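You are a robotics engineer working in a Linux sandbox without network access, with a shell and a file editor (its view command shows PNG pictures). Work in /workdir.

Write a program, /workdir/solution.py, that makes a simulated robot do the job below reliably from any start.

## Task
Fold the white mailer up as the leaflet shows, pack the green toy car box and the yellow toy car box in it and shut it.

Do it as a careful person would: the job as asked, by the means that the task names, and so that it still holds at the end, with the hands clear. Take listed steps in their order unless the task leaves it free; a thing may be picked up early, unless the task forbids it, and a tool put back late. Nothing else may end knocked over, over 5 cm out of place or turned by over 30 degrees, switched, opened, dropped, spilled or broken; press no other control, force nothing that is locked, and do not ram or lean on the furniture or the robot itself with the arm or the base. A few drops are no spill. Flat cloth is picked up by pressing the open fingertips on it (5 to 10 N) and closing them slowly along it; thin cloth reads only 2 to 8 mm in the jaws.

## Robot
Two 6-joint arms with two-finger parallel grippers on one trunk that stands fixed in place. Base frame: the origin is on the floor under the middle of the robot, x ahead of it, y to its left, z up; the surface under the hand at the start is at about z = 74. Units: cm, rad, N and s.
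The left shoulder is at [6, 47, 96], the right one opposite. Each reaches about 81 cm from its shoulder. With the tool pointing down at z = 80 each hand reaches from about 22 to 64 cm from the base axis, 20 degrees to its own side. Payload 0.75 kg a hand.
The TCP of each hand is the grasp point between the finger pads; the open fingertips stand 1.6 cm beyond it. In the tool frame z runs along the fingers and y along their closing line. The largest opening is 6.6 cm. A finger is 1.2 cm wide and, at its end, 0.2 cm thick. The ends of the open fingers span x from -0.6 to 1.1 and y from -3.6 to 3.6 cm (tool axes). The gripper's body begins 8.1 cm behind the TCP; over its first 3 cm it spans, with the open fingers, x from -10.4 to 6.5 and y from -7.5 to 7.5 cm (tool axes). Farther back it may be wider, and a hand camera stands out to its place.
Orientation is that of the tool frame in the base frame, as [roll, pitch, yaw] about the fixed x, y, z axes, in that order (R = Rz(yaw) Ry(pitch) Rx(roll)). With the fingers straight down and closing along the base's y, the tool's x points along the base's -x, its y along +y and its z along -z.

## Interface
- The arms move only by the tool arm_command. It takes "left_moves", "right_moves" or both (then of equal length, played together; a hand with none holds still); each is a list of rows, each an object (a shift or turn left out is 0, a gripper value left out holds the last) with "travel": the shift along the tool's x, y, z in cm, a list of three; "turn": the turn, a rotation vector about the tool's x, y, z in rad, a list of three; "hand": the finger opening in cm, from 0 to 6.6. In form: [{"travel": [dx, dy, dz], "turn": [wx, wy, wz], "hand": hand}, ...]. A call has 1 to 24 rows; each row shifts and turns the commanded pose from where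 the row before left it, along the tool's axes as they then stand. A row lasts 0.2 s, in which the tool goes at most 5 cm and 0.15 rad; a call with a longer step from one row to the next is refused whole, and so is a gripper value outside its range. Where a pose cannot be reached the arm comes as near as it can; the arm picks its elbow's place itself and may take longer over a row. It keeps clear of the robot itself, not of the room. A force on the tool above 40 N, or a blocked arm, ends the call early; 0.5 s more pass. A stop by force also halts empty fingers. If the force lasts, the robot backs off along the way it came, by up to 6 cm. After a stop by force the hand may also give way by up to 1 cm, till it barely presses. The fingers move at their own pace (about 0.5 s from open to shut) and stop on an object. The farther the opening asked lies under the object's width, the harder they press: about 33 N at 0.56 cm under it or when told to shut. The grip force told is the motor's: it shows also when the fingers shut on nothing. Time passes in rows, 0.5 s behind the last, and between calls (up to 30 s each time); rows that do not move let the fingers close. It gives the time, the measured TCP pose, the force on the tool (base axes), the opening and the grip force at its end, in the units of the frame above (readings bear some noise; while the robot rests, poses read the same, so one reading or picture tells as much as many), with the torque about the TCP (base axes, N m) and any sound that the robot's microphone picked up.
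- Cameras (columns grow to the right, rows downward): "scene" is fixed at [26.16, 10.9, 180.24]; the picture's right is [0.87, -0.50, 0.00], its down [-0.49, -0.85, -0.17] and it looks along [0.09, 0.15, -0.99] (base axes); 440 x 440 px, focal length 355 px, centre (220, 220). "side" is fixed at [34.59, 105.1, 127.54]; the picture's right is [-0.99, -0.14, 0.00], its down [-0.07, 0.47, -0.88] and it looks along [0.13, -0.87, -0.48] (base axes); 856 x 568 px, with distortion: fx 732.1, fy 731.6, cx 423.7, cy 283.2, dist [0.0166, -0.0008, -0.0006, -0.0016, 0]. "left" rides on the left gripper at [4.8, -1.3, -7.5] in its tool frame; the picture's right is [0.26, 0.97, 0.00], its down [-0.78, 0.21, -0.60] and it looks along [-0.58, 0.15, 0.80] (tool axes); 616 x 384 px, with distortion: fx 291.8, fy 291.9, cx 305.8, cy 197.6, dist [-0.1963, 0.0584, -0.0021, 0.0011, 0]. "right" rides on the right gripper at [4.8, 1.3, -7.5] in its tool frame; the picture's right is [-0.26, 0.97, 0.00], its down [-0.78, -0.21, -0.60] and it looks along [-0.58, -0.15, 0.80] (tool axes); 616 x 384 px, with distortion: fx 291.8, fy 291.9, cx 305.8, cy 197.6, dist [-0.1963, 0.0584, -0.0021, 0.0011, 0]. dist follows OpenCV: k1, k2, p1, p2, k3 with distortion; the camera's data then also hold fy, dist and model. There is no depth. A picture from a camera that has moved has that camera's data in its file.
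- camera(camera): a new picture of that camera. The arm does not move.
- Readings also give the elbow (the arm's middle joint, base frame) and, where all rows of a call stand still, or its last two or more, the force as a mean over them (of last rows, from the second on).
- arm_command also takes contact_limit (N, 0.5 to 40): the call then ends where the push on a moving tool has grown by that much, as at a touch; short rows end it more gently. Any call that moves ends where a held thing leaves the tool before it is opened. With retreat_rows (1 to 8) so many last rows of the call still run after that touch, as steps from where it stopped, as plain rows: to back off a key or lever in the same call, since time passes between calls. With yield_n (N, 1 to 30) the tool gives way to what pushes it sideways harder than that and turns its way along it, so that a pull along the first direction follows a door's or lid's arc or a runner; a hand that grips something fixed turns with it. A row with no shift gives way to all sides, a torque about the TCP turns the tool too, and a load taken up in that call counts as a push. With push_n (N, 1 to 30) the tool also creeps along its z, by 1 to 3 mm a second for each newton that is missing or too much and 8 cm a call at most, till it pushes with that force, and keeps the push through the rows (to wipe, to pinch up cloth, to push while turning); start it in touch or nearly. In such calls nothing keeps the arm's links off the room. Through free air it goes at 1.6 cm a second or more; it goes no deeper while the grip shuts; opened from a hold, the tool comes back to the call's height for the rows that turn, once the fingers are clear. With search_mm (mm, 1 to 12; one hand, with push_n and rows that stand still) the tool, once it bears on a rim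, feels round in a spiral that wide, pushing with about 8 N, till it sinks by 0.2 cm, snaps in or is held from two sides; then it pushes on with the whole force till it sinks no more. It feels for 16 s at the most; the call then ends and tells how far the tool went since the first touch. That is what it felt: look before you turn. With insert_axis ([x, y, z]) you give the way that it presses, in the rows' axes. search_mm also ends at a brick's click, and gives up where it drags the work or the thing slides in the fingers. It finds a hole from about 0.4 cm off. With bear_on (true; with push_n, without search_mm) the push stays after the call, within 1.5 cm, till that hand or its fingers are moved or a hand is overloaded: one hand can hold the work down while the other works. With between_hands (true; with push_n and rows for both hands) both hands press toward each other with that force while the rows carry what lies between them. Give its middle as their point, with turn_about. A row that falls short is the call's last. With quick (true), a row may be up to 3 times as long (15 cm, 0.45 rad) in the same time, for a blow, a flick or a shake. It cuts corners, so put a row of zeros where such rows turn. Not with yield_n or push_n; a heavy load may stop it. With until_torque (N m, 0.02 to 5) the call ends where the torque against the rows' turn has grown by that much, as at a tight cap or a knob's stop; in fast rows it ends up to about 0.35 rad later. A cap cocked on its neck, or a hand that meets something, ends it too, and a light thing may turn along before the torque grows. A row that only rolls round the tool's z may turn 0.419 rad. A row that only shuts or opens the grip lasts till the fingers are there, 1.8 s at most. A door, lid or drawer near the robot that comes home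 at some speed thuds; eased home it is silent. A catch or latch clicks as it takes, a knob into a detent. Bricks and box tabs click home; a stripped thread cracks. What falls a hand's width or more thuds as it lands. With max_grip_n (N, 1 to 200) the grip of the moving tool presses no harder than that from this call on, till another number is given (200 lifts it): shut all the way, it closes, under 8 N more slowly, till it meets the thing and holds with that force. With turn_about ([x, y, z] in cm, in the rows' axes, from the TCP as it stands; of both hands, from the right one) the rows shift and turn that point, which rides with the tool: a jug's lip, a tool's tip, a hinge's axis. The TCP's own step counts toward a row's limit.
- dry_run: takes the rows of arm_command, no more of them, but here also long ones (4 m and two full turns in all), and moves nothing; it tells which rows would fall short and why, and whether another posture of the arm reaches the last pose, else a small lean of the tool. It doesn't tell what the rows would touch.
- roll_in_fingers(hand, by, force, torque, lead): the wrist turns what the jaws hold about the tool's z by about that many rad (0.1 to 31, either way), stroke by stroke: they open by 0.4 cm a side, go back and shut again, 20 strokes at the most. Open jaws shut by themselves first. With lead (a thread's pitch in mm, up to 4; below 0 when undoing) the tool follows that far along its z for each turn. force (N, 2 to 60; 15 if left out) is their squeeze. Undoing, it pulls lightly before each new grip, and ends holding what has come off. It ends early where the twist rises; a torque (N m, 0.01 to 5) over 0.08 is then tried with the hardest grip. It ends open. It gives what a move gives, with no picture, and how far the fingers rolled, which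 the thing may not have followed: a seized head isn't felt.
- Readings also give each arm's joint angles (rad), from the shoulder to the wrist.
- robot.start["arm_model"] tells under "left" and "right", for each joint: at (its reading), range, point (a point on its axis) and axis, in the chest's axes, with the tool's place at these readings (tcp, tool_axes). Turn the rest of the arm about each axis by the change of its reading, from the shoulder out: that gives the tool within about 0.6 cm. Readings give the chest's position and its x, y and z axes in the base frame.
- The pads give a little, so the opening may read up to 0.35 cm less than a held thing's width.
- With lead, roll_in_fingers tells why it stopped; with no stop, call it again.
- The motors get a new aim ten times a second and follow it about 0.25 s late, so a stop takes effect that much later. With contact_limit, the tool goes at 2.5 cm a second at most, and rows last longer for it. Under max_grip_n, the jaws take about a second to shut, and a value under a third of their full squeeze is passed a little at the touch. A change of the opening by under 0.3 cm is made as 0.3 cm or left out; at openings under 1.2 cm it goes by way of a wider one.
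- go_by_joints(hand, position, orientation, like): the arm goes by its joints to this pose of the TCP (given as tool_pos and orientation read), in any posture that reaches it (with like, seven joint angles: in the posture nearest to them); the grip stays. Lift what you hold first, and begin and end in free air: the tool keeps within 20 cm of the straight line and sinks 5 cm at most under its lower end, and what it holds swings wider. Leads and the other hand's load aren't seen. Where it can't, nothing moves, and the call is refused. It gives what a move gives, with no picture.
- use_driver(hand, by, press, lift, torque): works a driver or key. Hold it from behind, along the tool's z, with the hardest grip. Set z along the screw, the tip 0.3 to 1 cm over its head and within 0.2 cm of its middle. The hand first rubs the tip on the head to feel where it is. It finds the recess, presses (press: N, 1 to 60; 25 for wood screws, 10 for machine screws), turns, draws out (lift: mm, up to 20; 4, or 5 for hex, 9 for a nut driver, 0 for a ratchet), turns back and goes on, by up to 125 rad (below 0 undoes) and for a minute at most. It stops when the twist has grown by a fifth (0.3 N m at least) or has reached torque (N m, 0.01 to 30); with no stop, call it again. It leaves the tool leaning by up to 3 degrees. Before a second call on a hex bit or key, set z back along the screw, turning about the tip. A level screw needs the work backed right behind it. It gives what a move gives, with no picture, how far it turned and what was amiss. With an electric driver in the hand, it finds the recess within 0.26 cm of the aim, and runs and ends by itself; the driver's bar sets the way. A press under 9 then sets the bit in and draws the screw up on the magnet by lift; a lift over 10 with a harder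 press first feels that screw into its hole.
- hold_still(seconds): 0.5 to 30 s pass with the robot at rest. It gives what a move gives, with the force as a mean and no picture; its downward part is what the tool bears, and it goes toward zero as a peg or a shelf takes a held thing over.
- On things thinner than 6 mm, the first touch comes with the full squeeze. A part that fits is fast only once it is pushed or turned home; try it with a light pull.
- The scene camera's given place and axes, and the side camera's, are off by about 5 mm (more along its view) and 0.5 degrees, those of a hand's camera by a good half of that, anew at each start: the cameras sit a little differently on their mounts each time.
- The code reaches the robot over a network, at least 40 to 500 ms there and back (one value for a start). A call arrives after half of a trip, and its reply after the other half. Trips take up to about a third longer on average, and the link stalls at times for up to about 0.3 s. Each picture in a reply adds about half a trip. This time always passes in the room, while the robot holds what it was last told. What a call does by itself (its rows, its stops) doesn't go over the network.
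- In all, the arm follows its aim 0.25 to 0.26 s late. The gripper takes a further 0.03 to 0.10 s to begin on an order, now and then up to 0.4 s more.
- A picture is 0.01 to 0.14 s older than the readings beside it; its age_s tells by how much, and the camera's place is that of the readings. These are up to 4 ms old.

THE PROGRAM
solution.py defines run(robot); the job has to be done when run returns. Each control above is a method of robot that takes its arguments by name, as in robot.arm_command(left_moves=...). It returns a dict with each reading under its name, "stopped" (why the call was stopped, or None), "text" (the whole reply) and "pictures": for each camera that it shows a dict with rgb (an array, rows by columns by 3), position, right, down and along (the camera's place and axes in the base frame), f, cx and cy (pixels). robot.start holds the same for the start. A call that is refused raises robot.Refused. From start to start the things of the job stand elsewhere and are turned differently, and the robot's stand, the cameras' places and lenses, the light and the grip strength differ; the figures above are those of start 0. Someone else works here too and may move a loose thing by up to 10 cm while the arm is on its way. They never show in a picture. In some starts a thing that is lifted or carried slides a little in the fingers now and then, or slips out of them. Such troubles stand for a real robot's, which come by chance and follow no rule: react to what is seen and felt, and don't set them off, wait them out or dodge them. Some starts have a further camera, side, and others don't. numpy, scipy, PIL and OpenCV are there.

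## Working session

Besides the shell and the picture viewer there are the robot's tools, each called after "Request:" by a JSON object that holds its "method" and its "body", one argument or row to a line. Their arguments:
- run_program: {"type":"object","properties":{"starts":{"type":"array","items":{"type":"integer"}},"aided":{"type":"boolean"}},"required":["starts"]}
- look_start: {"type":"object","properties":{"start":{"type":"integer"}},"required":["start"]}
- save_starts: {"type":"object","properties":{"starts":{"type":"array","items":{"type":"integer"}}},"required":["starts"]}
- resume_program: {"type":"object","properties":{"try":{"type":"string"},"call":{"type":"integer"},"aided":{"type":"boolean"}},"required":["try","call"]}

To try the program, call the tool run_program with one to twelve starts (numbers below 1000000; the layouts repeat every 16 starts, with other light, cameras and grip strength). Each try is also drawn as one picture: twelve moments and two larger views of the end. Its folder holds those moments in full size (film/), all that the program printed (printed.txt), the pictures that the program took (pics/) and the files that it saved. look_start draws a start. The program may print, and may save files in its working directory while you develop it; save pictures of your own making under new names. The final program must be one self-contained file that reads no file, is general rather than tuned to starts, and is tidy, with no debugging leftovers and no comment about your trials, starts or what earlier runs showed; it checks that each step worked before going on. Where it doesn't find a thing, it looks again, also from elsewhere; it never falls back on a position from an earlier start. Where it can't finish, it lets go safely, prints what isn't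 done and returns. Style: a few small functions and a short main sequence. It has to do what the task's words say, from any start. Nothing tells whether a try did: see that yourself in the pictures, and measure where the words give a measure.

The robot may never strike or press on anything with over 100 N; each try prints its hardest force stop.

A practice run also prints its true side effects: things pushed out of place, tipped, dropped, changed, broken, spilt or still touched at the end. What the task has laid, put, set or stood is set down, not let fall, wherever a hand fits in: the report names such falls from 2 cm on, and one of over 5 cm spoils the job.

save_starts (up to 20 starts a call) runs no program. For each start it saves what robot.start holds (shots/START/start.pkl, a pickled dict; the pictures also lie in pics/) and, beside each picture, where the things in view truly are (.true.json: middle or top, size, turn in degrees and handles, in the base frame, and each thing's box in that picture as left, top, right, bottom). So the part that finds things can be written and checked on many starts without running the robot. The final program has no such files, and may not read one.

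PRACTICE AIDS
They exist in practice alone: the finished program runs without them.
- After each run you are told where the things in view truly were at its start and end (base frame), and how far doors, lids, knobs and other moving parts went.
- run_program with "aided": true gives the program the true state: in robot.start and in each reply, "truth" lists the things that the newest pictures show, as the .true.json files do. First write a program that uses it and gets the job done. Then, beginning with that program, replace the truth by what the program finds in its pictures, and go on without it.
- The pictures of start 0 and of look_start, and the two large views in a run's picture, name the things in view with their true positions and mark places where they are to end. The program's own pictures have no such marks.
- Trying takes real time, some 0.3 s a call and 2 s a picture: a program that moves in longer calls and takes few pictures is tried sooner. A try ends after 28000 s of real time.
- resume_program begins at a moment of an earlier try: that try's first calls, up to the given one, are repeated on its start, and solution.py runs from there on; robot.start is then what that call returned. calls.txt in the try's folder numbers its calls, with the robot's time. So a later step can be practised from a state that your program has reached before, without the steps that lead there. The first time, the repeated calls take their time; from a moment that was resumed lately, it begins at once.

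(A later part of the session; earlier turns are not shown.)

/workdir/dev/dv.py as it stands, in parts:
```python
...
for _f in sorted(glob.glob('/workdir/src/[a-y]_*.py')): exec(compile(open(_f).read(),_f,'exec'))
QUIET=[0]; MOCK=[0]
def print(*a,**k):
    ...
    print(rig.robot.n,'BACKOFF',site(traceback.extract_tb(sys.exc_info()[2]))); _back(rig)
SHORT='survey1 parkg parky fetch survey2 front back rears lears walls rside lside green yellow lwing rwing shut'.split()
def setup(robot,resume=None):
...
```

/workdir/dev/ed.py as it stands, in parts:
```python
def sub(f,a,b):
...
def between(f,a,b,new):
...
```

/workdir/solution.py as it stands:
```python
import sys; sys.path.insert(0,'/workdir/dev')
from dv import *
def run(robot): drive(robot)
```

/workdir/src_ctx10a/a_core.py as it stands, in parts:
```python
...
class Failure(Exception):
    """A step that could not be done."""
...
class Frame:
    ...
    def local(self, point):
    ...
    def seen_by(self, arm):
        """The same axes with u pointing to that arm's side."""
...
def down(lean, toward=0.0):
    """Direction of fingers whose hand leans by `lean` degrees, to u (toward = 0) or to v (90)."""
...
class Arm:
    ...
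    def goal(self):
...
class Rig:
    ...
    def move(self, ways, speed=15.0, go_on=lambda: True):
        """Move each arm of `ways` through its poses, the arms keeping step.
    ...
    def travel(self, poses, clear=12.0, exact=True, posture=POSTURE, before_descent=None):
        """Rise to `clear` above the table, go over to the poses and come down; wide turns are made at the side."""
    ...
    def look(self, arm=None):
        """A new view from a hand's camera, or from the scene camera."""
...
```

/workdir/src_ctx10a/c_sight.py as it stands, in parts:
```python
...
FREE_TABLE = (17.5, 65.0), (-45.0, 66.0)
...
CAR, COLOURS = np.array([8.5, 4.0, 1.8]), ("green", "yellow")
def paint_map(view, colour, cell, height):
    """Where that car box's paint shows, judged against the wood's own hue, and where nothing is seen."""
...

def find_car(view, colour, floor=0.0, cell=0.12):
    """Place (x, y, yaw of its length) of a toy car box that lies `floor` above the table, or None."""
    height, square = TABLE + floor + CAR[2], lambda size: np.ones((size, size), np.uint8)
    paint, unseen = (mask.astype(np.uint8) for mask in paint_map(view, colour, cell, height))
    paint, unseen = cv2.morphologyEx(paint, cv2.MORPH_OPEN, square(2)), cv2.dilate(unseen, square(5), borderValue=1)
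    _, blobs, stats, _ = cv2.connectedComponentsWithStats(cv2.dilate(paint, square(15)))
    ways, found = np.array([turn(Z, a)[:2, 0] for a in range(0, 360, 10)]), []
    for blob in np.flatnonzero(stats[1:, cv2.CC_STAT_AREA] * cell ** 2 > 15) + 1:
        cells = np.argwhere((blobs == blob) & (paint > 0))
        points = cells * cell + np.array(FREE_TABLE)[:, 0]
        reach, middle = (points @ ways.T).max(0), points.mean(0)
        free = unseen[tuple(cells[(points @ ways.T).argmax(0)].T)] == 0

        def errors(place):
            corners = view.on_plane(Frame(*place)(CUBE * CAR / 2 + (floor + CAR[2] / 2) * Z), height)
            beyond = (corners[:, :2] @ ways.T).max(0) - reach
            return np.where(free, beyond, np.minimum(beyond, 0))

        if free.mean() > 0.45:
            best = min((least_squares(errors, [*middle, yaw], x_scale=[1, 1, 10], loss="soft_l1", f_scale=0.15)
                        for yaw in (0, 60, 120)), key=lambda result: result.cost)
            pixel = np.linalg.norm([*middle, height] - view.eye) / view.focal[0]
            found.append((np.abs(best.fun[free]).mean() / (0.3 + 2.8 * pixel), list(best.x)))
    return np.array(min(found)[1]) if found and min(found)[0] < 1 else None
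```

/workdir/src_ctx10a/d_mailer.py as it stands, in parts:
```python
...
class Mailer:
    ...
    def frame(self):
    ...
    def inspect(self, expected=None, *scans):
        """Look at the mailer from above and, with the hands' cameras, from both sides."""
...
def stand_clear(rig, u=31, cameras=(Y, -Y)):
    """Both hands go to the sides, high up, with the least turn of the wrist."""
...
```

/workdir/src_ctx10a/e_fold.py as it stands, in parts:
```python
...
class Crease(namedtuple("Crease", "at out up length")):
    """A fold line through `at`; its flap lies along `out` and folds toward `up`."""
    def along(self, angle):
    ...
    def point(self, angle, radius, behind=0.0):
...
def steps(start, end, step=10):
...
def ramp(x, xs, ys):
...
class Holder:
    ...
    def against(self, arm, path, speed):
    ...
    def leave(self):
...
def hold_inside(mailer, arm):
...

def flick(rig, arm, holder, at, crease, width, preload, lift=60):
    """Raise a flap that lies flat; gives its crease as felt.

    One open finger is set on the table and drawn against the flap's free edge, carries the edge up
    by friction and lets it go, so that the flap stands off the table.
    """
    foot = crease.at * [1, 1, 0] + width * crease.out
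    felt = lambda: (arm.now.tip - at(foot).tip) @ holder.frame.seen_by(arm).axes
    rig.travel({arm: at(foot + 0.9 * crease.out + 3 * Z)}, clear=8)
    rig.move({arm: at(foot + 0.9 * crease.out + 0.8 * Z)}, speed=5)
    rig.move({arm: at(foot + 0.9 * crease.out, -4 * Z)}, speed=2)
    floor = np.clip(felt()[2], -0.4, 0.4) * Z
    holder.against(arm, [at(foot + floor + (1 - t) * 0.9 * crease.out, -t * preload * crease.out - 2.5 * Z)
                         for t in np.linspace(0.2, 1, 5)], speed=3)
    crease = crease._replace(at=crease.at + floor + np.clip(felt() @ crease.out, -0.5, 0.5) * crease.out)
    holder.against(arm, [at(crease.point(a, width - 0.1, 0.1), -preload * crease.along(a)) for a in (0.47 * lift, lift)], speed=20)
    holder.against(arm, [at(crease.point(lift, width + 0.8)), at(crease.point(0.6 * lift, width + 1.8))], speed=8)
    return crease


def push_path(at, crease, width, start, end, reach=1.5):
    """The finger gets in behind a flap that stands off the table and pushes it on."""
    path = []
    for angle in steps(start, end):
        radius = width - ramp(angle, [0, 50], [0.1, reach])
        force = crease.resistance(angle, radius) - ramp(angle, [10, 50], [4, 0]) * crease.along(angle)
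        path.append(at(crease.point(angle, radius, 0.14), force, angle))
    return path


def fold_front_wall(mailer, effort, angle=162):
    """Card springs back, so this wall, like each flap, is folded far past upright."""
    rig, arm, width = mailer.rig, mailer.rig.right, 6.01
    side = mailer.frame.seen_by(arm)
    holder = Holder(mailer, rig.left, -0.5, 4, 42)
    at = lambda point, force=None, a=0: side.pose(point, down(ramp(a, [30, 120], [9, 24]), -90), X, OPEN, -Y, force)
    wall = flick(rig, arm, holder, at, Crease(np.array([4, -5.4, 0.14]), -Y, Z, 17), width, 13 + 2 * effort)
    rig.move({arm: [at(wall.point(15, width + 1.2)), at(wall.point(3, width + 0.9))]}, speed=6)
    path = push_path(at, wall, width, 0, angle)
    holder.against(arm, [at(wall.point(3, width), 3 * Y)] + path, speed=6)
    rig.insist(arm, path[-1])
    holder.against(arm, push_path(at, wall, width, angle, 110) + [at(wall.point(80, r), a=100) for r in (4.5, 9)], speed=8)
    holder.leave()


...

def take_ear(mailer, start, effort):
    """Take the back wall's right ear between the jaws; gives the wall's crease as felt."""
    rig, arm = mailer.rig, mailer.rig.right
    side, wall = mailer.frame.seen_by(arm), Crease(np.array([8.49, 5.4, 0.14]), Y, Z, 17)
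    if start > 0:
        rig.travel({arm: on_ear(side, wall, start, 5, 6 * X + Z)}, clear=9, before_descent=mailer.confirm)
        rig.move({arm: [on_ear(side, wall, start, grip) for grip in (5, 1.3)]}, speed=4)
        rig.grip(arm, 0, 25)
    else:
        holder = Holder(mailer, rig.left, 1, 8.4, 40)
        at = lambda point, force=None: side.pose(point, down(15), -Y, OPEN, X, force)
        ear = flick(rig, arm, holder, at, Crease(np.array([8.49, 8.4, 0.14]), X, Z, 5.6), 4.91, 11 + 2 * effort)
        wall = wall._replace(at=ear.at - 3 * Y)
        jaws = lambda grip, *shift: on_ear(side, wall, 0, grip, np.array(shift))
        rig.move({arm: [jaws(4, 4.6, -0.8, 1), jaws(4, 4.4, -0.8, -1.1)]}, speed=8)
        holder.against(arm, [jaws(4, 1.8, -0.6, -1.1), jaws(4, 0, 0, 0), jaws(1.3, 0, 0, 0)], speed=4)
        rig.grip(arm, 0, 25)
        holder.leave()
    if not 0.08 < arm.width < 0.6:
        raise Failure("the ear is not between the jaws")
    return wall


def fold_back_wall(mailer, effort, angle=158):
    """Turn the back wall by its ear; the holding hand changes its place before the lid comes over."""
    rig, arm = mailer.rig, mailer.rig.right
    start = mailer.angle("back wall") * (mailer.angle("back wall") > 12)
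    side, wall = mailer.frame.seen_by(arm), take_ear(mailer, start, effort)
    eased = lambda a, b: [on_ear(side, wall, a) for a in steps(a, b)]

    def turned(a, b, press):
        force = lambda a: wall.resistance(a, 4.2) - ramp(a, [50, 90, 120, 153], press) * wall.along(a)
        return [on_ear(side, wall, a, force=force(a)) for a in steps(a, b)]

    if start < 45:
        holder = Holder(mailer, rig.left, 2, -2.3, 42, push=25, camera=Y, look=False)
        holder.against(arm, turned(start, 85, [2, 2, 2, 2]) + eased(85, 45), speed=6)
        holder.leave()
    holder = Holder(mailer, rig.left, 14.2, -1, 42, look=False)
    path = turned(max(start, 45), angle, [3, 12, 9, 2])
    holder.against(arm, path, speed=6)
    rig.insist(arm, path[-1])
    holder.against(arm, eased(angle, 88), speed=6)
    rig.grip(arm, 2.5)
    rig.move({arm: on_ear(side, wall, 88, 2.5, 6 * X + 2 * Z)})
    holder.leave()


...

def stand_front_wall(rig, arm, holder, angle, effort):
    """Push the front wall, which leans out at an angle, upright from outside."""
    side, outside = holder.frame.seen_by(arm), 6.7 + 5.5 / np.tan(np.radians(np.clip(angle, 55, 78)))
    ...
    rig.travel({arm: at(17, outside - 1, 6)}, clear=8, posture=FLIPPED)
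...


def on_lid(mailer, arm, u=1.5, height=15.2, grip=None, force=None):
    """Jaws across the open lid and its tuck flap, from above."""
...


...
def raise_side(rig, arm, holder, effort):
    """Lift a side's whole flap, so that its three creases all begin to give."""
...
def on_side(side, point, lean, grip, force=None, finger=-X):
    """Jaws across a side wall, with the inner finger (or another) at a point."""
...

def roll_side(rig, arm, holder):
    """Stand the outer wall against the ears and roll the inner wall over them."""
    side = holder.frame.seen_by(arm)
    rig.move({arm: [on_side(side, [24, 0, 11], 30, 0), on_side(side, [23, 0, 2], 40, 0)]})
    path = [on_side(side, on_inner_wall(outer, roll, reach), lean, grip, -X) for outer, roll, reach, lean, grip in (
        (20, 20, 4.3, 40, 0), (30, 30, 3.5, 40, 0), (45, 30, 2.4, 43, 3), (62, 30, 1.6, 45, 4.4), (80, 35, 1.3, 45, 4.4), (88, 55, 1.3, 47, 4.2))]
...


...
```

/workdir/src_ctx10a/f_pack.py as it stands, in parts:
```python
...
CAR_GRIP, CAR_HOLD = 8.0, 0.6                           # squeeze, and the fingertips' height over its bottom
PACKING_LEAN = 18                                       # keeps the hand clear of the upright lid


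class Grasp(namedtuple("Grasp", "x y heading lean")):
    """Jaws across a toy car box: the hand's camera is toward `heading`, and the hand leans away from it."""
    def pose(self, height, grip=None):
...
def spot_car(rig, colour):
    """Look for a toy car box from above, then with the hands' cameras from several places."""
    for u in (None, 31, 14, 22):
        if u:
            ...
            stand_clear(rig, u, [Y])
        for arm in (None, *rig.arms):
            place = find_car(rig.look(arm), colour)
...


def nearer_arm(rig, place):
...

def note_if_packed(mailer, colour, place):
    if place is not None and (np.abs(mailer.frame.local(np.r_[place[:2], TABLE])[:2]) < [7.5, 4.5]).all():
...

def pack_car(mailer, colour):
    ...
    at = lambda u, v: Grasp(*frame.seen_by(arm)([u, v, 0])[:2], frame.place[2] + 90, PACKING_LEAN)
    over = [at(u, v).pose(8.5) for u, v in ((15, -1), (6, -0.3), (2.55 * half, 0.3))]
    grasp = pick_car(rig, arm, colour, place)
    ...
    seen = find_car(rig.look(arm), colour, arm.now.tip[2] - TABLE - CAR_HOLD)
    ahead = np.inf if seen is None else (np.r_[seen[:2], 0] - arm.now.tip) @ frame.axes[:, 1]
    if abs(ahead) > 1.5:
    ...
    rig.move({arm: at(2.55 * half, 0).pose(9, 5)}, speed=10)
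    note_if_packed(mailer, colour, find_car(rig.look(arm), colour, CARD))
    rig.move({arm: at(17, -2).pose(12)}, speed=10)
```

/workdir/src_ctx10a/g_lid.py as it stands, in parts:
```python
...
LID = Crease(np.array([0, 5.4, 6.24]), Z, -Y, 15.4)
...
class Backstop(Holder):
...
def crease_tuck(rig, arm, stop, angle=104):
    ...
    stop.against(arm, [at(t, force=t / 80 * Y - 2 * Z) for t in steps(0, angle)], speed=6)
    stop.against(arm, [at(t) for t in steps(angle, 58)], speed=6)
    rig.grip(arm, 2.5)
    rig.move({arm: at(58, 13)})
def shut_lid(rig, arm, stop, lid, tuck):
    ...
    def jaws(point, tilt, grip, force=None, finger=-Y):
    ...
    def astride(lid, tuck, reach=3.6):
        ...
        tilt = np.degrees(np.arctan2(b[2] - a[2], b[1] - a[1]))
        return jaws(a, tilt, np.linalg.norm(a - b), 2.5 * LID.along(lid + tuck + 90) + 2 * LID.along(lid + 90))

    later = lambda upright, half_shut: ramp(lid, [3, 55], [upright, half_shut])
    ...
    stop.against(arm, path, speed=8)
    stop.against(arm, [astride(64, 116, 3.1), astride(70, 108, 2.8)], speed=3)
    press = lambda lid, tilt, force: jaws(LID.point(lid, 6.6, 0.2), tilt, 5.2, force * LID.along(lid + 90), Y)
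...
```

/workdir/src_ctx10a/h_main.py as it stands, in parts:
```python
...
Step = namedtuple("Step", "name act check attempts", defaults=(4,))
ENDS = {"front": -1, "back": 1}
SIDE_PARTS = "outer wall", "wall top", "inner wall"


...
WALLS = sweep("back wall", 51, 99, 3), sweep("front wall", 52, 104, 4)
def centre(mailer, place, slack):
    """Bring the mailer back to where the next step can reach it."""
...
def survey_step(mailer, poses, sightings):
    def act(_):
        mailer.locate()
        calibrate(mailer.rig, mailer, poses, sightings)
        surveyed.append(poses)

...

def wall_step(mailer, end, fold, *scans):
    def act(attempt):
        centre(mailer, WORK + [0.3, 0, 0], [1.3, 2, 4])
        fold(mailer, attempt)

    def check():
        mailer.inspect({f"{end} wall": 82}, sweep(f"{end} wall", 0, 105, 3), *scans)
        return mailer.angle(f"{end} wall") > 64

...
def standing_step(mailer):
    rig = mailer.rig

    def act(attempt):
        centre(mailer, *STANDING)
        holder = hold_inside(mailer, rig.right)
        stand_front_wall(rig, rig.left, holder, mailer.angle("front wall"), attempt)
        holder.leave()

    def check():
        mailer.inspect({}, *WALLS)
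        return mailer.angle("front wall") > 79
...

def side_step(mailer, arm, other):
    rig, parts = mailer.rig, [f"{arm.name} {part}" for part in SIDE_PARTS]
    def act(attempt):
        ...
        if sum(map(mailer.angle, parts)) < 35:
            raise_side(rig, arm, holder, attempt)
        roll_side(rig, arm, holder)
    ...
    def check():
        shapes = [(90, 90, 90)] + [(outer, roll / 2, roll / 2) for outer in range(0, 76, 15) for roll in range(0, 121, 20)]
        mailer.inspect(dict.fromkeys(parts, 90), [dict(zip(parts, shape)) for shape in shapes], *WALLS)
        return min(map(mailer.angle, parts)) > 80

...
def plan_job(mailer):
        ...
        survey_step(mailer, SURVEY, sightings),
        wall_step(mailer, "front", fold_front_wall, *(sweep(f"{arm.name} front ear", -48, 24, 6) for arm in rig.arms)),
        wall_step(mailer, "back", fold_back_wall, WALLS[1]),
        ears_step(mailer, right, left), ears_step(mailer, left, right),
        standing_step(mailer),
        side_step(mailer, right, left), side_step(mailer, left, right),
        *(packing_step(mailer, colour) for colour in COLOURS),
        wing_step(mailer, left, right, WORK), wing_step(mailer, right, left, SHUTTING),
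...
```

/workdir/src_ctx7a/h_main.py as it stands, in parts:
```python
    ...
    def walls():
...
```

```bash
cd /workdir && cat dev/mock.py
```

```text
"""Offline check of a solution.py: reach, joint limits, table, platform and hand-hand clearance."""
import sys,os,pickle,itertools; sys.path.insert(0,'/workdir/dev')
from dv import *
from builtins import print
import dv
def box(x,y,z): return np.array(list(itertools.product(x,y,z)),float)
def parts(h,w):
    g=w/2; P=[]
    for s in(1,-1):
        P.append(np.vstack([box((-.55,.6),(s*g,s*(g+.2)),(1.6,)),box((-2.9,2.9),(s*(g+.4),s*(g+2.7)),(-4.7,)),box((-2,2),(s*(g+.6),s*(g+2.7)),(-7.7,))]))
    P.append(np.vstack([box((-1.8,1.8),(-7.5,7.5),(-7.7,-10.4)),box((-3.2,3.2),(-1.5,1.5),(-10.4,))]))
    s=-1 if h=='left' else 1
    P.append(np.vstack([box((4.2,6.5),(s*.2,s*2.5),(-7.2,-9.6)),box((2,),(0,),(-9,))]))
    P.append(np.vstack([box((-10.4,-6),(-2.3,2.3),(-9.5,-14)),box((-2,),(-1,1),(-13,))]))
    P.append(box((-2.6,2.6),(-2.8,2.8),(-10.4,-22.5)))
    return P
def dist(A,B):
    v=A.mean(0)-B.mean(0)
    if v@v>900: return 9.
    for i in range(60):
        s=A[np.argmin(A@v)]-B[np.argmax(B@v)]; d=v-s
        if d@d<1e-9 or v@v<1e-4 or v@d<1e-3*(v@v): break
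        v=v-d*min(1,v@d/(d@d))
    return np.linalg.norm(v)
def plat(P):
    return min(dist(P,box((-5,16.9),(y-10,y+10),(70,83))) for y in [P[:,1].mean()])
NAMES=['f','f','rail','cam','d405','body','arm']
def cards(F,folds):
    C={}
    for n,(R,t) in place_panels(folds).items():
        if folds.get(n,0) is None or n=='base' or n in folds.get('skip',()): continue
        P=np.array([[u,v,w] for u,v in PANELS[n].outline for w in(0,CARD)])@R.T+t
        if P[:,2].max()>0.5: C[''.join(w[0] for w in n.split())+('g' if 'wing' in n else '')]=F(P)
    return C
import traceback
def where(): return site()[-60:]
class Refused(Exception): pass
CARDS=[int(os.environ.get('CARDS',0))]
class Mock:
    Refused=Refused
    def __init__(s,start,state=None):
        s.start=start; s.arm={h:Arm(h,start) for h in('left','right')}; s.n=0
        if state:
            for h,a in s.arm.items(): a.__dict__.update(state[h])
            s.n=state['n']
        s.c={h:a.command.copy() for h,a in s.arm.items()}; s.q={h:a.q.copy() for h,a in s.arm.items()}; s.w={h:a.width for h,a in s.arm.items()}; s.rig=None; s.rows=0
    def world(s,h):
        a=s.arm[h]; q=s.q[h]+(getattr(s.rig,h).offset if s.rig else 0)
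        p,R=a.forward(q); P=[x@R.T+p for x in parts(h,s.w[h])]
        pl=chain(q)[2]@a.mirror; e,w=pl[2],pl[3]; d=(e-w)/30; cube=box((-2.2,2.2),(-2.2,2.2),(-2.2,2.2))
        P.append(np.vstack([cube+w+d*2,cube*1.2+w+d*10,cube*.8+e]))
        return P
    def thick(s,h):
        w=site()
        return .9 if 'close_side' in w else .18 if 'take_' in w else 0
    def reply(s,stopped=None):
        r=dict(stopped=stopped,text='',pictures={})
        for h,a in s.arm.items():
            p,R=a.forward(s.q[h])
            r.update({h+'_gripper_force':9,h+'_tool_pos':list(p),h+'_orientation':list(Rotation.from_matrix(R).as_euler('xyz')),h+'_width':max(s.w[h],s.thick(h)),h+'_contact_force':[0,0,0],h+'_moment':[0,0,0],h+'_joint angles':np.insert(s.q[h],2,0)})
        return r
    def arm_command(s,left_moves=None,right_moves=None,**kw):
        M={h:m for h,m in(('left',left_moves),('right',right_moves)) if m}; worst={}; hits={}; s.n+=1
        def note(k,v):
            if k not in worst or v<worst[k]: worst[k]=v
        for i in range(len(next(iter(M.values())))):
            s.rows+=1
            for h,m in M.items():
                a=s.arm[h]; p,R=a.forward(s.c[h]); row=dict(travel=[0,0,0],turn=[0,0,0])|m[i]
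                note(h[0]+' step',min(5-np.linalg.norm(row['travel']),(.15-np.linalg.norm(row['turn']))*10))
                q=a.inverse(p+R@row['travel'],R@spin(row['turn']),s.c[h]); s.w[h]=row.get('hand',s.w[h])
                m_=np.minimum(q-JOINT_LOW,JOINT_HIGH-q); note(h[0]+' joint%d'%m_.argmin(),m_.min()*10-0.3); note(h[0]+' sing',abs(q[4])*10-1.5); note(h[0]+' jump',0.5-np.abs(q-s.c[h]).max())
                s.c[h]=q; sag=a.lead(q,0*q,np.zeros(3)); f=a.lead(q,1+0*q,np.zeros(3))-sag
                s.q[h]=row.get('_q',s.q[h])
            W={h:s.world(h) for h in s.c}
            for h in M:
                note(h[0]+' table',min(x[:,2].min() for x in W[h][2:])-74.3-0.7)
                note(h[0]+' plat',min(plat(x) for x in W[h])-1.5)
            if CARDS[0] and s.rig and s.m.angle('back wall')>40:
                C=cards(s.m.frame,s.m.folds)
                for h in M:
                    for nm,x in zip(NAMES,W[h]):
                        for cn,c in C.items():
                            if nm!='f' or CARDS[0]>1:
                                d=dist(x,c)
                                if d<0.9: hits.setdefault(f'{h[0]}.{nm}-{cn}',[]).append((i,d))
            note('hands',min(dist(a,b) for a in W['left'] for b in W['right'])-2.0)
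        bad={k:round(float(v),1) for k,v in worst.items() if v<0}
        if bad: print(s.tag,s.n,where(),'** MOCK',bad)
        if hits: print(s.tag,s.n,where(),'** MOCK card',' '.join(f"{k}[{v[0][0]}-{v[-1][0]}]{min(d for _,d in v):.1f}" for k,v in hits.items()),'of',i+1)
        return s.reply()
    def hold_still(s,**kw): s.n+=1; return s.reply()
    def camera(s,camera): s.n+=1; return dict(stopped=None,truth=[],pictures={camera:s.start['pictures'].get(camera)})
def simulate(start,seed=0):
    M=Mock(pickle.load(open(f'/workdir/shots/{start}/start.pkl','rb'))); M.tag=f'[{start}]'
    rs=np.random.RandomState(seed*100+start); T={}
    for f in glob.glob(f'/workdir/shots/{start}/pics/*.true.json'): T.update({t['name']:t for t in json.load(open(f))['things'] if 'centre' in t})
    W={k:np.array([*T[n]['centre'][:2],T[n]['yaw']],float) for k,n in dict(m='white mailer',green='green toy car box',yellow='yellow toy car box').items()}
    if seed:
        for k in('green','yellow'): W[k]+=rs.uniform(-1,1,3)*[6,6,8]; W[k][0]=np.clip(W[k][0],24,58)
    def locate(s,*a): dv.stand_clear(s.rig); s.place=W['m']
    dv.Mailer.locate=locate; dv.Mailer.confirm=lambda s:None; dv.sight_blank=lambda *a:True; dv.Rig.look=lambda s,arm=None:namedtuple('V','R eye')(0,0)
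    def adjust(rig,S):
        for a in rig.arms: a.offset=np.radians(np.clip(rs.randn(6)*[1.5,1,1.5,2.5,2.5,2.5],-5,5))*bool(seed)
    dv.adjust=adjust
    def measure(s,views,expected,scans):
        W['m']=s.place=s.place+rs.uniform(-1,1,3)*[.4,.5,2]*bool(seed)+[(.4 if len(scans)>1 and 'lid' not in scans[0][0] else 0)*bool(seed),0,0]
        s.folds={**s.folds,**expected}
        if any('ear' in k for k in expected): s.folds.update({'front wall':rs.uniform(62,80),'back wall':rs.uniform(58,75)})
        elif len(scans)==2 and not expected and 'front wall' in scans[1][0] and 'right front ear' in s.folds and 'left front ear' in s.folds: s.folds.update({'front wall':84})
        if any('outer' in k for k in expected): s.folds.update({'front wall':88,'back wall':88})
    dv.Mailer.measure=measure
    def drag(m,goal): O['drag_blank'](m,goal); W['m']=m.place=goal+rs.uniform(-1,1,3)*[.6,1.4,2.4]*bool(seed)
    dv.drag_blank=drag
    dv.find_car=lambda v,c,floor=0:(M.__dict__.update(colour=c),W[c] if floor<1 else np.r_[min(M.rig.arms,key=lambda a:abs(a.now.tip[1]-5)).now.tip[:2],0])[1]; dv.holds_car=lambda a:True
    def set_down(rig,arm,frame,*a): O['set_down'](rig,arm,frame,*a); W[M.colour]=np.array(frame[:3])
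    dv.set_down=set_down
    def nearer(rig,arm,place): O['draw_nearer'](rig,arm,place); W[M.colour][:2]+=8*unit(arm.home[:2]-place[:2])
    dv.draw_nearer=nearer
    def back(rig):
        e=sys.exc_info()
        if 'not picked' in str(e[1]): print(M.tag,'drawn'); return
        print(M.tag,M.n,'FAIL',e[1],site(traceback.extract_tb(e[2]))[-70:]); raise KeyboardInterrupt
    dv.back_off=back
    try: dv.drive(M)
    except KeyboardInterrupt: pass
    return M
O=dict(draw_nearer=dv.draw_nearer,drag_blank=dv.drag_blank,set_down=dv.set_down)
os.makedirs('/tmp/mock',exist_ok=True); os.chdir('/tmp/mock')
r0=dv.Arm.row; dv.Arm.row=lambda a,q,*k:dict(r0(a,q,*k),_q=q); dv.MOCK[0]=1
if __name__=='__main__':
    for k in eval(sys.argv[1]) if len(sys.argv)>1 else [14]: M=simulate(k,int(sys.argv[2]) if len(sys.argv)>2 else 0)
    print('mock done',M.n,'calls',M.rows,'rows')
```

```bash
cd /workdir && cat dev/ed.py && python - <<'E'
import sys; sys.path.insert(0,'dev')
from ed import *
E
cat dev/reach.py; cat dev/bench.py
```

```text
def sub(f,a,b):
    f='/workdir/'+f; s=open(f).read(); assert s.count(a)==1,(f,a,s.count(a)); open(f,'w').write(s.replace(a,b))
def between(f,a,b,new):
    f='/workdir/'+f; s=open(f).read(); i=s.index(a); j=s.index(b,i) if b else len(s); open(f,'w').write(s[:i]+new+s[j:])
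"""Monte-Carlo of joint margins per call site: reach.py seeds"""
import sys; sys.path.insert(0,'/workdir/dev')
import mock
from mock import *
R={}
def cmd(s,left_moves=None,right_moves=None,**kw):
    s.n+=1; w=None
    for h,m in(('left',left_moves),('right',right_moves)):
        for row in m or []:
            q=row.get('_q',s.q[h]); d=np.abs(q-s.q[h]).max(); s.q[h]=q; s.w[h]=row.get('hand',s.w[h]); mg=np.minimum(q-JOINT_LOW,JOINT_HIGH-q); mg[2]=min(mg[2],q[2]-.4)
            for k,v in(('q%d'%mg.argmin(),mg.min()-.12),('jump',.35-d)):
                if v<0:
                    w=w or '>'.join(f'{f.name}:{f.lineno}' for f in traceback.extract_stack() if re.search(r'src/[d-g]_',f.filename))
                    R.setdefault((w,h[0],k),{}).setdefault(s.key,[]).append(v)
    return s.reply()
Mock.arm_command=cmd
for seed in eval(sys.argv[1]):
    Mock.key=seed; simulate(seed%16,seed)
for k,v in R.items(): print(*k,len(v),round(min(min(x) for x in v.values()),2))
"""offline benchmark of Mailer.measure: bench.py runs-glob [filter on expected keys]"""
import sys,os; os.environ['OMP_NUM_THREADS']='1'; os.environ['OPENBLAS_NUM_THREADS']='1'; sys.path.insert(0,'/workdir/dev')
from vw import *
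import dv,multiprocessing,time
def one(run):
    out=[]
    for n,V,exp,scans,(pl,fo),tp,K in views(run):
        kind=AB[next(iter(exp))] if exp else '-'
        if len(sys.argv)>2 and not re.fullmatch(sys.argv[2],kind): continue
        if os.environ.get('SCANS'): exp,scans=eval(open(os.environ['SCANS']).read())(kind,exp,scans)
        m=Mailer(None); m.place,m.folds=pl,dict(fo); t=time.time(); dv._measure(m,V,exp,scans)
        keys={k for s in scans for k in s[0]}
        out.append((run,n,kind,m.place-tp,{k:(K[k],m.angle(k)) for k in keys if k in K and not(k=='tuck' and K['lid']>80)},time.time()-t))
    return out
if __name__=='__main__':
    runs=[d.split('/')[-1] for g in sys.argv[1].split(',') for d in sorted(glob.glob(f'/workdir/runs/{g}*')) if os.path.exists(d+'/views.pkl')]
    with multiprocessing.Pool(2) as p: R=p.map(one,runs,1)
    E={}; P=[]
    for rows in R:
        if not rows: continue
        med=np.median([r[3] for r in rows],0); P+=[r[3]-med for r in rows]
        for run,n,kind,e,A,t in rows:
            bad=' '.join(f'{AB[k]}{a:.0f}>{b:.0f}' for k,(a,b) in A.items() if abs(a-b)>(8 if 'wall' in k and k[0] in 'fb' or k=='lid' else 14 if 'wing' in k or a>60 and 'ear' in k else 30) and not('ear' in k and a<0 and b<20))
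            if bad or (np.abs(e-med)>[.4,.4,1.5]).any(): print(run[:3]+run[9:].rjust(3),n,kind,(e-med).round(1),bad)
            for k,(a,b) in A.items(): E.setdefault(AB[k].lstrip('lr') or 'l',[]).append(abs(a-b))
    print(len(P),'rms',np.sqrt(np.mean(np.square(P),0)),{k:round(float(np.mean(v)),1) for k,v in E.items()},'t',round(np.mean([r[5] for rows in R for r in rows]),1))
```

```bash
cd /workdir && python - <<'E'
import sys; sys.path.insert(0,'dev')
from ed import *
f='src/e_fold.py'
between(f,'def flick(','def push_path','''def flick(rig, arm, holder, at, crease, width, preload, lift=60):
    """Raise a flap that lies flat; gives its crease as felt.

    One open finger is set on the table and drawn against the flap's free edge, carries the edge up
    by friction and lets it go, so that the flap stands off the table. Where the edge slips off, the
    finger shoots on over the flap; it then tries again, pressing harder.
    """
    foot, out = crease.at * [1, 1, 0] + width * crease.out, crease.out
    felt = lambda: (arm.now.tip - at(foot).tip) @ holder.frame.seen_by(arm).axes
    rig.travel({arm: at(foot + 0.9 * out + 3 * Z)}, clear=8)
    for push in preload + np.arange(0, 7, 2):
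        rig.move({arm: at(foot + 0.9 * out + 0.8 * Z)}, speed=5)
        rig.move({arm: at(foot + 0.9 * out, -4 * Z)}, speed=2)
        floor = np.clip(felt()[2], -0.4, 0.4) * Z
        holder.against(arm, [at(foot + floor + (1 - t) * 0.9 * out, -t * push * out - 2.5 * Z)
                             for t in np.linspace(0.2, 1, 5)], speed=3)
        arc = crease._replace(at=crease.at + floor + np.clip(felt() @ out, -0.5, 0.5) * out)
        holder.against(arm, [at(arc.point(a, width - 0.1, 0.1), -push * arc.along(a)) for a in (0.47 * lift, lift)], speed=20)
        slipped = felt() @ out < -0.62 * width
        holder.against(arm, [at(arc.point(lift, width + 0.8)), at(arc.point(0.6 * lift, width + 1.8))], speed=8)
        if not slipped:
            return arc
    raise Failure("the flap's edge slips off the finger")


''')
sub(f,'def fold_front_wall(mailer, effort, angle=162):','def fold_front_wall(mailer):')
sub(f,'''    wall = flick(rig, arm, holder, at, Crease(np.array([4, -5.4, 0.14]), -Y, Z, 17), width, 13 + 2 * effort)
''','''    wall = Crease(np.array([4, -5.4, 0.14]), -Y, Z, 17)
    if mailer.angle("front wall") < 20:
        wall, angle = flick(rig, arm, holder, at, wall, width, 15), 163
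    else:
        angle = 167
        rig.travel({arm: at(wall.point(36, width + 1.8))}, clear=8)
''')
sub(f,'def take_ear(mailer, start, effort):','def take_ear(mailer, start):')
sub(f,'4.91, 11 + 2 * effort)','4.91, 11)')
sub(f,'def fold_back_wall(mailer, effort, angle=158):','def fold_back_wall(mailer, angle=158):')
sub(f,'take_ear(mailer, start, effort)\n','take_ear(mailer, start)\n')
between(f,'def stand_front_wall','def on_lid','''def stand_front_wall(rig, arm, holder, effort):
    """Push the front wall, which the sweeps have left leaning out, upright from outside."""
    side = holder.frame.seen_by(arm)
    at = lambda u, v, w=3.4, force=None: side.pose([u, -v, w], down(35, -10), 0.5 * Z - Y, force=force)
    rig.travel({arm: at(8, 10, 8)}, clear=8)
    holder.against(arm, [at(7, 10), at(7, 5.7 - 0.3 * effort, force=4 * Y)], speed=8)
    holder.against(arm, [at(7, 8.5), at(13, 9, 8)], speed=12)


''')
sub(f,'''    rig.move({arm: [on_side(side, [24, 0, 11], 30, 0), on_side(side, [23, 0, 2], 40, 0)]})
''','''    rig.travel({arm: on_side(side, [24, 0, 11], 30, 0)}, clear=11)
    rig.move({arm: on_side(side, [23, 0, 2], 40, 0)})
''')
f='src/g_lid.py'
sub(f,'''    stop.against(arm, [at(t) for t in steps(angle, 58)], speed=6)
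''','''    if not 0.08 < arm.width < 0.6:
        raise Failure("the tuck flap is not between the jaws")
    stop.against(arm, [at(t) for t in steps(angle, 58)], speed=6)
''')
sub(f,'''        return jaws(a, tilt, np.linalg.norm(a - b), 2.5 * LID.along(lid + tuck + 90) + 2 * LID.along(lid + 90))
''','''        force = 2.5 * LID.along(lid + tuck + 90) + ramp(lid, [35, 60], [2, 5]) * LID.along(lid + 90)
        return jaws(a, tilt, np.linalg.norm(a - b), force)
''')
between(f,'    stop.against(arm, [astride(64',None,'''    stop.against(arm, [astride(64, 116, 3.1), astride(71, 108, 2.7)], speed=3)
    press = lambda lid, tilt, force: jaws(LID.point(lid, 6.6, 0.2), tilt, 5.2, force * LID.along(lid + 90), Y)
    stop.against(arm, [press(74, 20, 5)._replace(grip=4.8), press(77, 8, 5), press(83, -5, 5), press(90, -14, 5)], speed=3)
    rig.move({arm: press(90, -14, 12)})
    rig.move({arm: [press(90, -14, 2), press(60, -10, 0)]}, speed=4)
    rig.move({arm: [jaws(np.array([u, -6.5, 18.5]), 0, OPEN) for u in (0, 15)]}, speed=10)
    stop.leave()
''')
f='src/f_pack.py'
sub(f,'''PACKING_LEAN = 18                                       # keeps the hand clear of the upright lid
''','''PACKING_LEAN = 18                                       # keeps the hand clear of the upright lid
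LOOKOUTS = (16, [-X]), (31, [Y]), (14, [Y]), (24, [X]), (36, [-Y])
''')
between(f,'    for u in (None, 31, 14, 22):','        for arm in (None, *rig.arms):','''    for lookout in (None, *LOOKOUTS):
        if lookout:
            rig.travel({arm: Pose(arm.home + 10 * Z, arm.goal.R) for arm in rig.arms})
            stand_clear(rig, *lookout)
''')
between(f,'def note_if_packed','    over = [at(u, v)','''def packing_grasp(mailer, arm, u, v):
    return Grasp(*mailer.frame.seen_by(arm)([u, v, 0])[:2], mailer.place[2] + 90, PACKING_LEAN)


def look_inside(mailer, arm):
    """Note which toy car boxes show on the mailer's floor."""
    rig, at = mailer.rig, partial(packing_grasp, mailer, arm)
    rig.move({arm: at(0, 0).pose(9, OPEN)}, speed=10)
    view = rig.look(arm)
    mailer.contents |= {colour for colour in COLOURS if paint_inside(view, colour, mailer.frame) > 4}
    rig.move({arm: at(17, -2).pose(12)}, speed=10)


def pack_car(mailer, colour):
    """Lay a toy car box in its own half of the mailer, allowing for where it sits in the fingers."""
    rig, place = mailer.rig, spot_car(mailer.rig, colour)
    arm = nearer_arm(rig, place)
    at, half = partial(packing_grasp, mailer, arm), arm.side * (-1 if colour == "green" else 1)
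''')
sub(f,'@ frame.axes[:, 1]','@ mailer.frame.axes[:, 1]')
between(f,'    note_if_packed(mailer, colour, find_car',None,'    look_inside(mailer, arm)\n')
f='src/c_sight.py'
sub(f,'def find_car(','''def paint_inside(view, colour, frame, cell=0.12):
    """The area of that car box's paint within the mailer's walls."""
    height = TABLE + CARD + CAR[2]
    points = np.argwhere(paint_map(view, colour, cell, height)[0]) * cell + np.array(FREE_TABLE)[:, 0]
    return (np.abs(frame.local(np.insert(points, 2, height, axis=1))[:, :2]) < [7.5, 4.6]).all(1).sum() * cell ** 2


def find_car(''')
sub(f,'square(15)))','square(23)))')
sub(f,'cell ** 2 > 15) + 1','cell ** 2 > 22) + 1')
f='src/h_main.py'
sub(f,'''def wall_step(mailer, end, fold, *scans):
    def act(attempt):
        centre(mailer, WORK + [0.3, 0, 0], [1.3, 2, 4])
        fold(mailer, attempt)
''','''def wall_step(mailer, end, fold, least, *scans):
    def act(_):
        centre(mailer, WORK + [0.3, 0, 0], [1.3, 2, 4])
        fold(mailer)
''')
sub(f,'wall") > 64','wall") > least')
sub(f,'fold_front_wall, *(','fold_front_wall, 79, *(')
sub(f,'fold_back_wall, WALLS[1]','fold_back_wall, 64, WALLS[1]')
sub(f,'holder, mailer.angle("front wall"), attempt)','holder, attempt)')
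between(f,'def side_step','        roll_side(rig','''def side_shapes(arm, outers, rolls):
    return [dict(zip(side_parts(arm), (outer, roll / 2, roll / 2))) for outer in outers for roll in rolls]


def side_parts(arm):
    return [f"{arm.name} {part}" for part in ("outer wall", "wall top", "inner wall")]


def raising_step(mailer, arm, other):
    def act(attempt):
        centre(mailer, *STANDING)
        holder = hold_inside(mailer, other)
        raise_side(mailer.rig, arm, holder, attempt)
        holder.leave()

    def check():
        raised = side_shapes(arm, [26], [18])[0]
        mailer.inspect(raised, side_shapes(arm, [0], [0]) + side_shapes(arm, range(4, 37, 2), range(10, 27, 4)), *WALLS)
        return mailer.angle(f"{arm.name} outer wall") > 15

    return Step(f"raise the {arm.name} side flap", act, check)


def locking_step(mailer, arm, other):
    rig, parts = mailer.rig, side_parts(arm)

    def act(_):
        centre(mailer, *STANDING)
        holder, side = hold_inside(mailer, other), mailer.frame.seen_by(arm)
''')
sub(f,'''        shapes = [(90, 90, 90)] + [(outer, roll / 2, roll / 2) for outer in range(0, 76, 15) for roll in range(0, 121, 20)]
        mailer.inspect(dict.fromkeys(parts, 90), [dict(zip(parts, shape)) for shape in shapes], *WALLS)
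''','''        locked = dict.fromkeys(parts, 90)
        mailer.inspect(locked, [locked] + side_shapes(arm, range(15, 76, 10), range(20, 121, 20)), *WALLS)
''')
sub(f,'SIDE_PARTS = "outer wall", "wall top", "inner wall"\n','')
sub(f,'''        side_step(mailer, right, left), side_step(mailer, left, right),
''','''        raising_step(mailer, right, left), locking_step(mailer, right, left),
        raising_step(mailer, left, right), locking_step(mailer, left, right),
''')
sub(f,'''    def act(_):
        centre(mailer, WORK, [1.3, 1.5, 3])
        pack_car(mailer, colour)
''','''    rig = mailer.rig

    def act(attempt):
        centre(mailer, WORK, [1.3, 1.5, 3])
        if attempt:
            rig.travel({rig.left: packing_grasp(mailer, rig.left, 17, -2).pose(12, OPEN)}, before_descent=mailer.confirm)
            look_inside(mailer, rig.left)
        if colour not in mailer.contents:
            pack_car(mailer, colour)
''')
sub('dev/dv.py','walls rside lside','walls rraise rside lraise lside')
sub('dev/dv.py','QUIET=[0]; MOCK=[0]','QUIET=[0]; MOCK=[0]; SIDE_PARTS="outer wall", "wall top", "inner wall"')
sub('dev/mock.py',"    dv.set_down=set_down\n","    dv.set_down=set_down; dv.paint_inside=lambda v,c,F:9*(np.linalg.norm(W[c][:2]-F.place[:2])<6)\n")
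sub('dev/mock.py',"        if any('outer' in k for k in expected): s.folds","        if any('outer' in k and v>80 for k,v in expected.items()): s.folds")
sub('dev/mock.py',"        if any('ear' in k for k in expected): s.folds","        if 'front wall' in expected: s.folds['front wall']=84\n        if any('ear' in k for k in expected): s.folds")
E
(CARDS=1 python dev/mock.py '[14]' 2>&1 | cut -c1-210) | tail -40
```

```text
[14] 301 raise_side:234>flick:69>against:40 ** MOCK card r.cam-row[0-4]0.8 r.cam-rwt[0-4]0.7 of 5
[14] 302 raise_side:234>flick:72>against:40 ** MOCK card r.cam-row[0-1]0.8 r.cam-rwt[0-1]0.7 of 2
[14] 303 raise_side:234>flick:74>against:40 ** MOCK card r.cam-row[0-3]0.8 r.cam-rwt[0-3]0.7 of 4
[14] 305 raise_side:238>against:40 ** MOCK card r.cam-row[0-16]0.8 r.cam-rwt[0-16]0.7 of 17
[14] 306 raise_side:239>against:40 ** MOCK card r.cam-row[0-5]0.8 r.cam-rwt[0-5]0.7 of 6
[14] 307 leave:43 ** MOCK card r.cam-row[0-3]0.8 r.cam-rwt[0-3]0.7 of 4
[14] 315 hold_inside:52>__init__:36 ** MOCK card r.cam-rwt[3-4]0.7 r.cam-row[4-4]0.8 of 5
[14] 321 roll_side:268>against:40 ** MOCK card r.cam-row[0-15]0.8 r.cam-rwt[0-15]0.7 of 16
[14] 322 roll_side:269>against:40 ** MOCK card l.rail-liw[0-3]0.3 r.cam-row[0-3]0.8 r.cam-rwt[0-3]0.7 of 4
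[14] 323 leave:43 ** MOCK card r.cam-row[0-3]0.8 r.cam-rwt[0-3]0.7 of 4
[14] 334 close_side:276 ** MOCK card l.d405-lwg[6-12]0.3 l.d405-l[9-12]0.4 l.d405-t[10-12]0.7 of 13
[14] 335 close_side:278 ** MOCK card l.d405-l[0-0]0.4 l.d405-t[0-0]0.8 l.d405-lwg[0-0]0.2 of 1
[14] 336 close_side:278 ** MOCK card l.d405-l[0-0]0.4 l.d405-t[0-0]0.8 l.d405-lwg[0-0]0.2 of 1
[14] 337 close_side:278 ** MOCK card l.d405-l[0-0]0.4 l.d405-t[0-0]0.8 l.d405-lwg[0-0]0.3 of 1
[14] 338 close_side:278 ** MOCK card l.d405-l[0-0]0.3 l.d405-t[0-0]0.7 l.d405-lwg[0-0]0.3 of 1
[14] 339 close_side:280 ** MOCK card l.d405-l[0-0]0.3 l.d405-t[0-0]0.5 l.d405-lwg[0-0]0.3 of 1
[14] 340 close_side:281 ** MOCK card l.d405-l[0-0]0.3 l.d405-t[0-0]0.5 l.d405-lwg[0-0]0.3 of 1
[14] 341 close_side:287 ** MOCK card l.d405-l[0-2]0.3 l.d405-t[0-2]0.6 l.d405-lwg[0-2]0.3 of 3
[14] 342 close_side:287 ** MOCK card l.d405-l[0-1]0.3 l.d405-t[0-1]0.7 l.d405-lwg[0-1]0.3 of 2
[14] 343 close_side:287 ** MOCK card l.d405-l[0-1]0.4 l.d405-t[0-0]0.9 l.d405-lwg[0-1]0.3 of 2
[14] 344 close_side:287 ** MOCK card l.d405-l[0-4]0.3 l.d405-lwg[0-4]0.3 l.d405-t[1-4]0.8 of 5
[14] 345 close_side:280 ** MOCK card l.d405-l[0-1]0.3 l.d405-t[0-1]0.5 l.d405-lwg[0-1]0.3 of 2
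[14] 346 close_side:281 ** MOCK card l.d405-l[0-0]0.3 l.d405-t[0-0]0.5 l.d405-lwg[0-0]0.3 of 1
[14] 347 close_side:287 ** MOCK card l.d405-l[0-2]0.3 l.d405-t[0-2]0.6 l.d405-lwg[0-2]0.3 of 3
[14] 348 close_side:287 ** MOCK card l.d405-l[0-1]0.3 l.d405-t[0-1]0.7 l.d405-lwg[0-1]0.3 of 2
[14] 349 close_side:287 ** MOCK card l.d405-l[0-1]0.4 l.d405-t[0-0]0.9 l.d405-lwg[0-1]0.3 of 2
[14] 350 close_side:287 ** MOCK card l.d405-l[0-4]0.3 l.d405-lwg[0-4]0.3 l.d405-t[1-4]0.8 of 5
[14] 351 close_side:280 ** MOCK card l.d405-l[0-1]0.3 l.d405-t[0-1]0.5 l.d405-lwg[0-1]0.3 of 2
[14] 352 close_side:281 ** MOCK card l.d405-l[0-0]0.3 l.d405-t[0-0]0.5 l.d405-lwg[0-0]0.3 of 1
[14] 353 close_side:287 ** MOCK card l.d405-l[0-2]0.3 l.d405-t[0-2]0.6 l.d405-lwg[0-2]0.3 of 3
[14] 354 close_side:287 ** MOCK card l.d405-l[0-1]0.3 l.d405-t[0-1]0.7 l.d405-lwg[0-1]0.3 of 2
[14] 355 close_side:287 ** MOCK card l.d405-l[0-1]0.4 l.d405-t[0-0]0.9 l.d405-lwg[0-1]0.3 of 2
[14] 356 close_side:287 ** MOCK card l.d405-l[0-4]0.3 l.d405-lwg[0-4]0.3 l.d405-t[1-4]0.8 of 5
[14] 357 press_side:299 ** MOCK card l.d405-l[0-0]0.3 l.d405-t[0-0]0.8 l.d405-lwg[0-0]0.3 of 1
[14] 358 press_side:300 ** MOCK card l.d405-l[0-0]0.7 l.d405-t[0-0]0.8 l.d405-lwg[0-0]0.6 of 5
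[14] 467 __init__:32 ** MOCK card l.cam-l[9-9]0.9 of 10
[14] 468 __init__:33 ** MOCK card l.rail-l[0-0]0.8 l.rail-lwg[0-0]0.8 l.cam-l[0-0]0.5 of 1
[14] 477 crease_tuck:53>against:40 ** MOCK card l.rail-l[0-21]0.8 l.rail-lwg[0-21]0.8 l.cam-l[0-21]0.5 of 22
[14] 477 FAIL the tuck flap is not between the jaws crease_tuck:55
mock done 477 calls 4017 rows
```

```bash
cd /workdir && sed -i "s/.18 if 'take_' in w else 0/.18 if 'take_' in w or 'crease_tuck' in w else 0/" dev/mock.py && (CARDS=1 python dev/mock.py '[14]' 2>&1 | cut -c1-210) | grep -v "close_side\|raise_side\|press_side\|roll_side" | tail -40
```

```text
[14] 72 fold_front_wall:104>against:40 ** MOCK {'hands': -0.7}
[14] 73 fold_front_wall:105 ** MOCK {'hands': -0.4}
[14] 74 fold_front_wall:105 ** MOCK {'hands': -0.4}
[14] 75 fold_front_wall:106>against:40 ** MOCK {'hands': -0.8}
[14] 152 fold_ear:186>against:40 ** MOCK card r.rail-rwg[5-5]0.9 of 19
[14] 181 fold_ear:186>against:40 ** MOCK card l.rail-lwg[3-4]0.7 of 19
[14] 294 hold_inside:52>__init__:36 ** MOCK card r.cam-rwt[3-4]0.7 r.cam-row[4-4]0.8 of 5
[14] 307 leave:43 ** MOCK card r.cam-row[0-3]0.8 r.cam-rwt[0-3]0.7 of 4
[14] 315 hold_inside:52>__init__:36 ** MOCK card r.cam-rwt[3-4]0.7 r.cam-row[4-4]0.8 of 5
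[14] 323 leave:43 ** MOCK card r.cam-row[0-3]0.8 r.cam-rwt[0-3]0.7 of 4
[14] 467 __init__:32 ** MOCK card l.cam-l[9-9]0.9 of 10
[14] 468 __init__:33 ** MOCK card l.rail-l[0-0]0.8 l.rail-lwg[0-0]0.8 l.cam-l[0-0]0.5 of 1
[14] 477 crease_tuck:53>against:40 ** MOCK card l.rail-l[0-21]0.8 l.rail-lwg[0-21]0.8 l.cam-l[0-21]0.5 of 22
[14] 478 crease_tuck:56>against:40 ** MOCK card l.rail-l[0-9]0.8 l.rail-lwg[0-9]0.8 l.cam-l[0-9]0.5 of 10
[14] 487 shut_lid:85>against:40 ** MOCK card l.rail-lwg[0-15]0.9 l.cam-l[0-15]0.9 r.rail-t[7-15]0.3 of 16
[14] 488 shut_lid:86>against:40 ** MOCK card l.rail-lwg[0-3]0.9 l.cam-l[0-3]0.9 r.rail-t[0-1]0.5 of 4
[14] 489 shut_lid:88>against:40 ** MOCK card l.rail-lwg[0-9]0.9 l.cam-l[0-9]0.9 r.rail-t[2-9]0.0 r.rail-l[8-9]0.2 r.d405-t[8-9]0.0 r.body-t[8-9]0.0 of 10
[14] 490 shut_lid:89 ** MOCK card r.rail-l[0-1]0.2 r.rail-t[0-1]0.2 r.d405-t[0-1]0.0 r.body-t[0-1]0.0 of 2
[14] 491 shut_lid:90 ** MOCK card r.rail-l[0-5]0.2 r.rail-t[0-6]0.0 r.d405-t[0-5]0.0 r.body-t[0-5]0.0 of 7
[14] 492 shut_lid:91 ** MOCK card r.rail-t[0-1]0.1 of 15
mock done 498 calls 4219 rows
```

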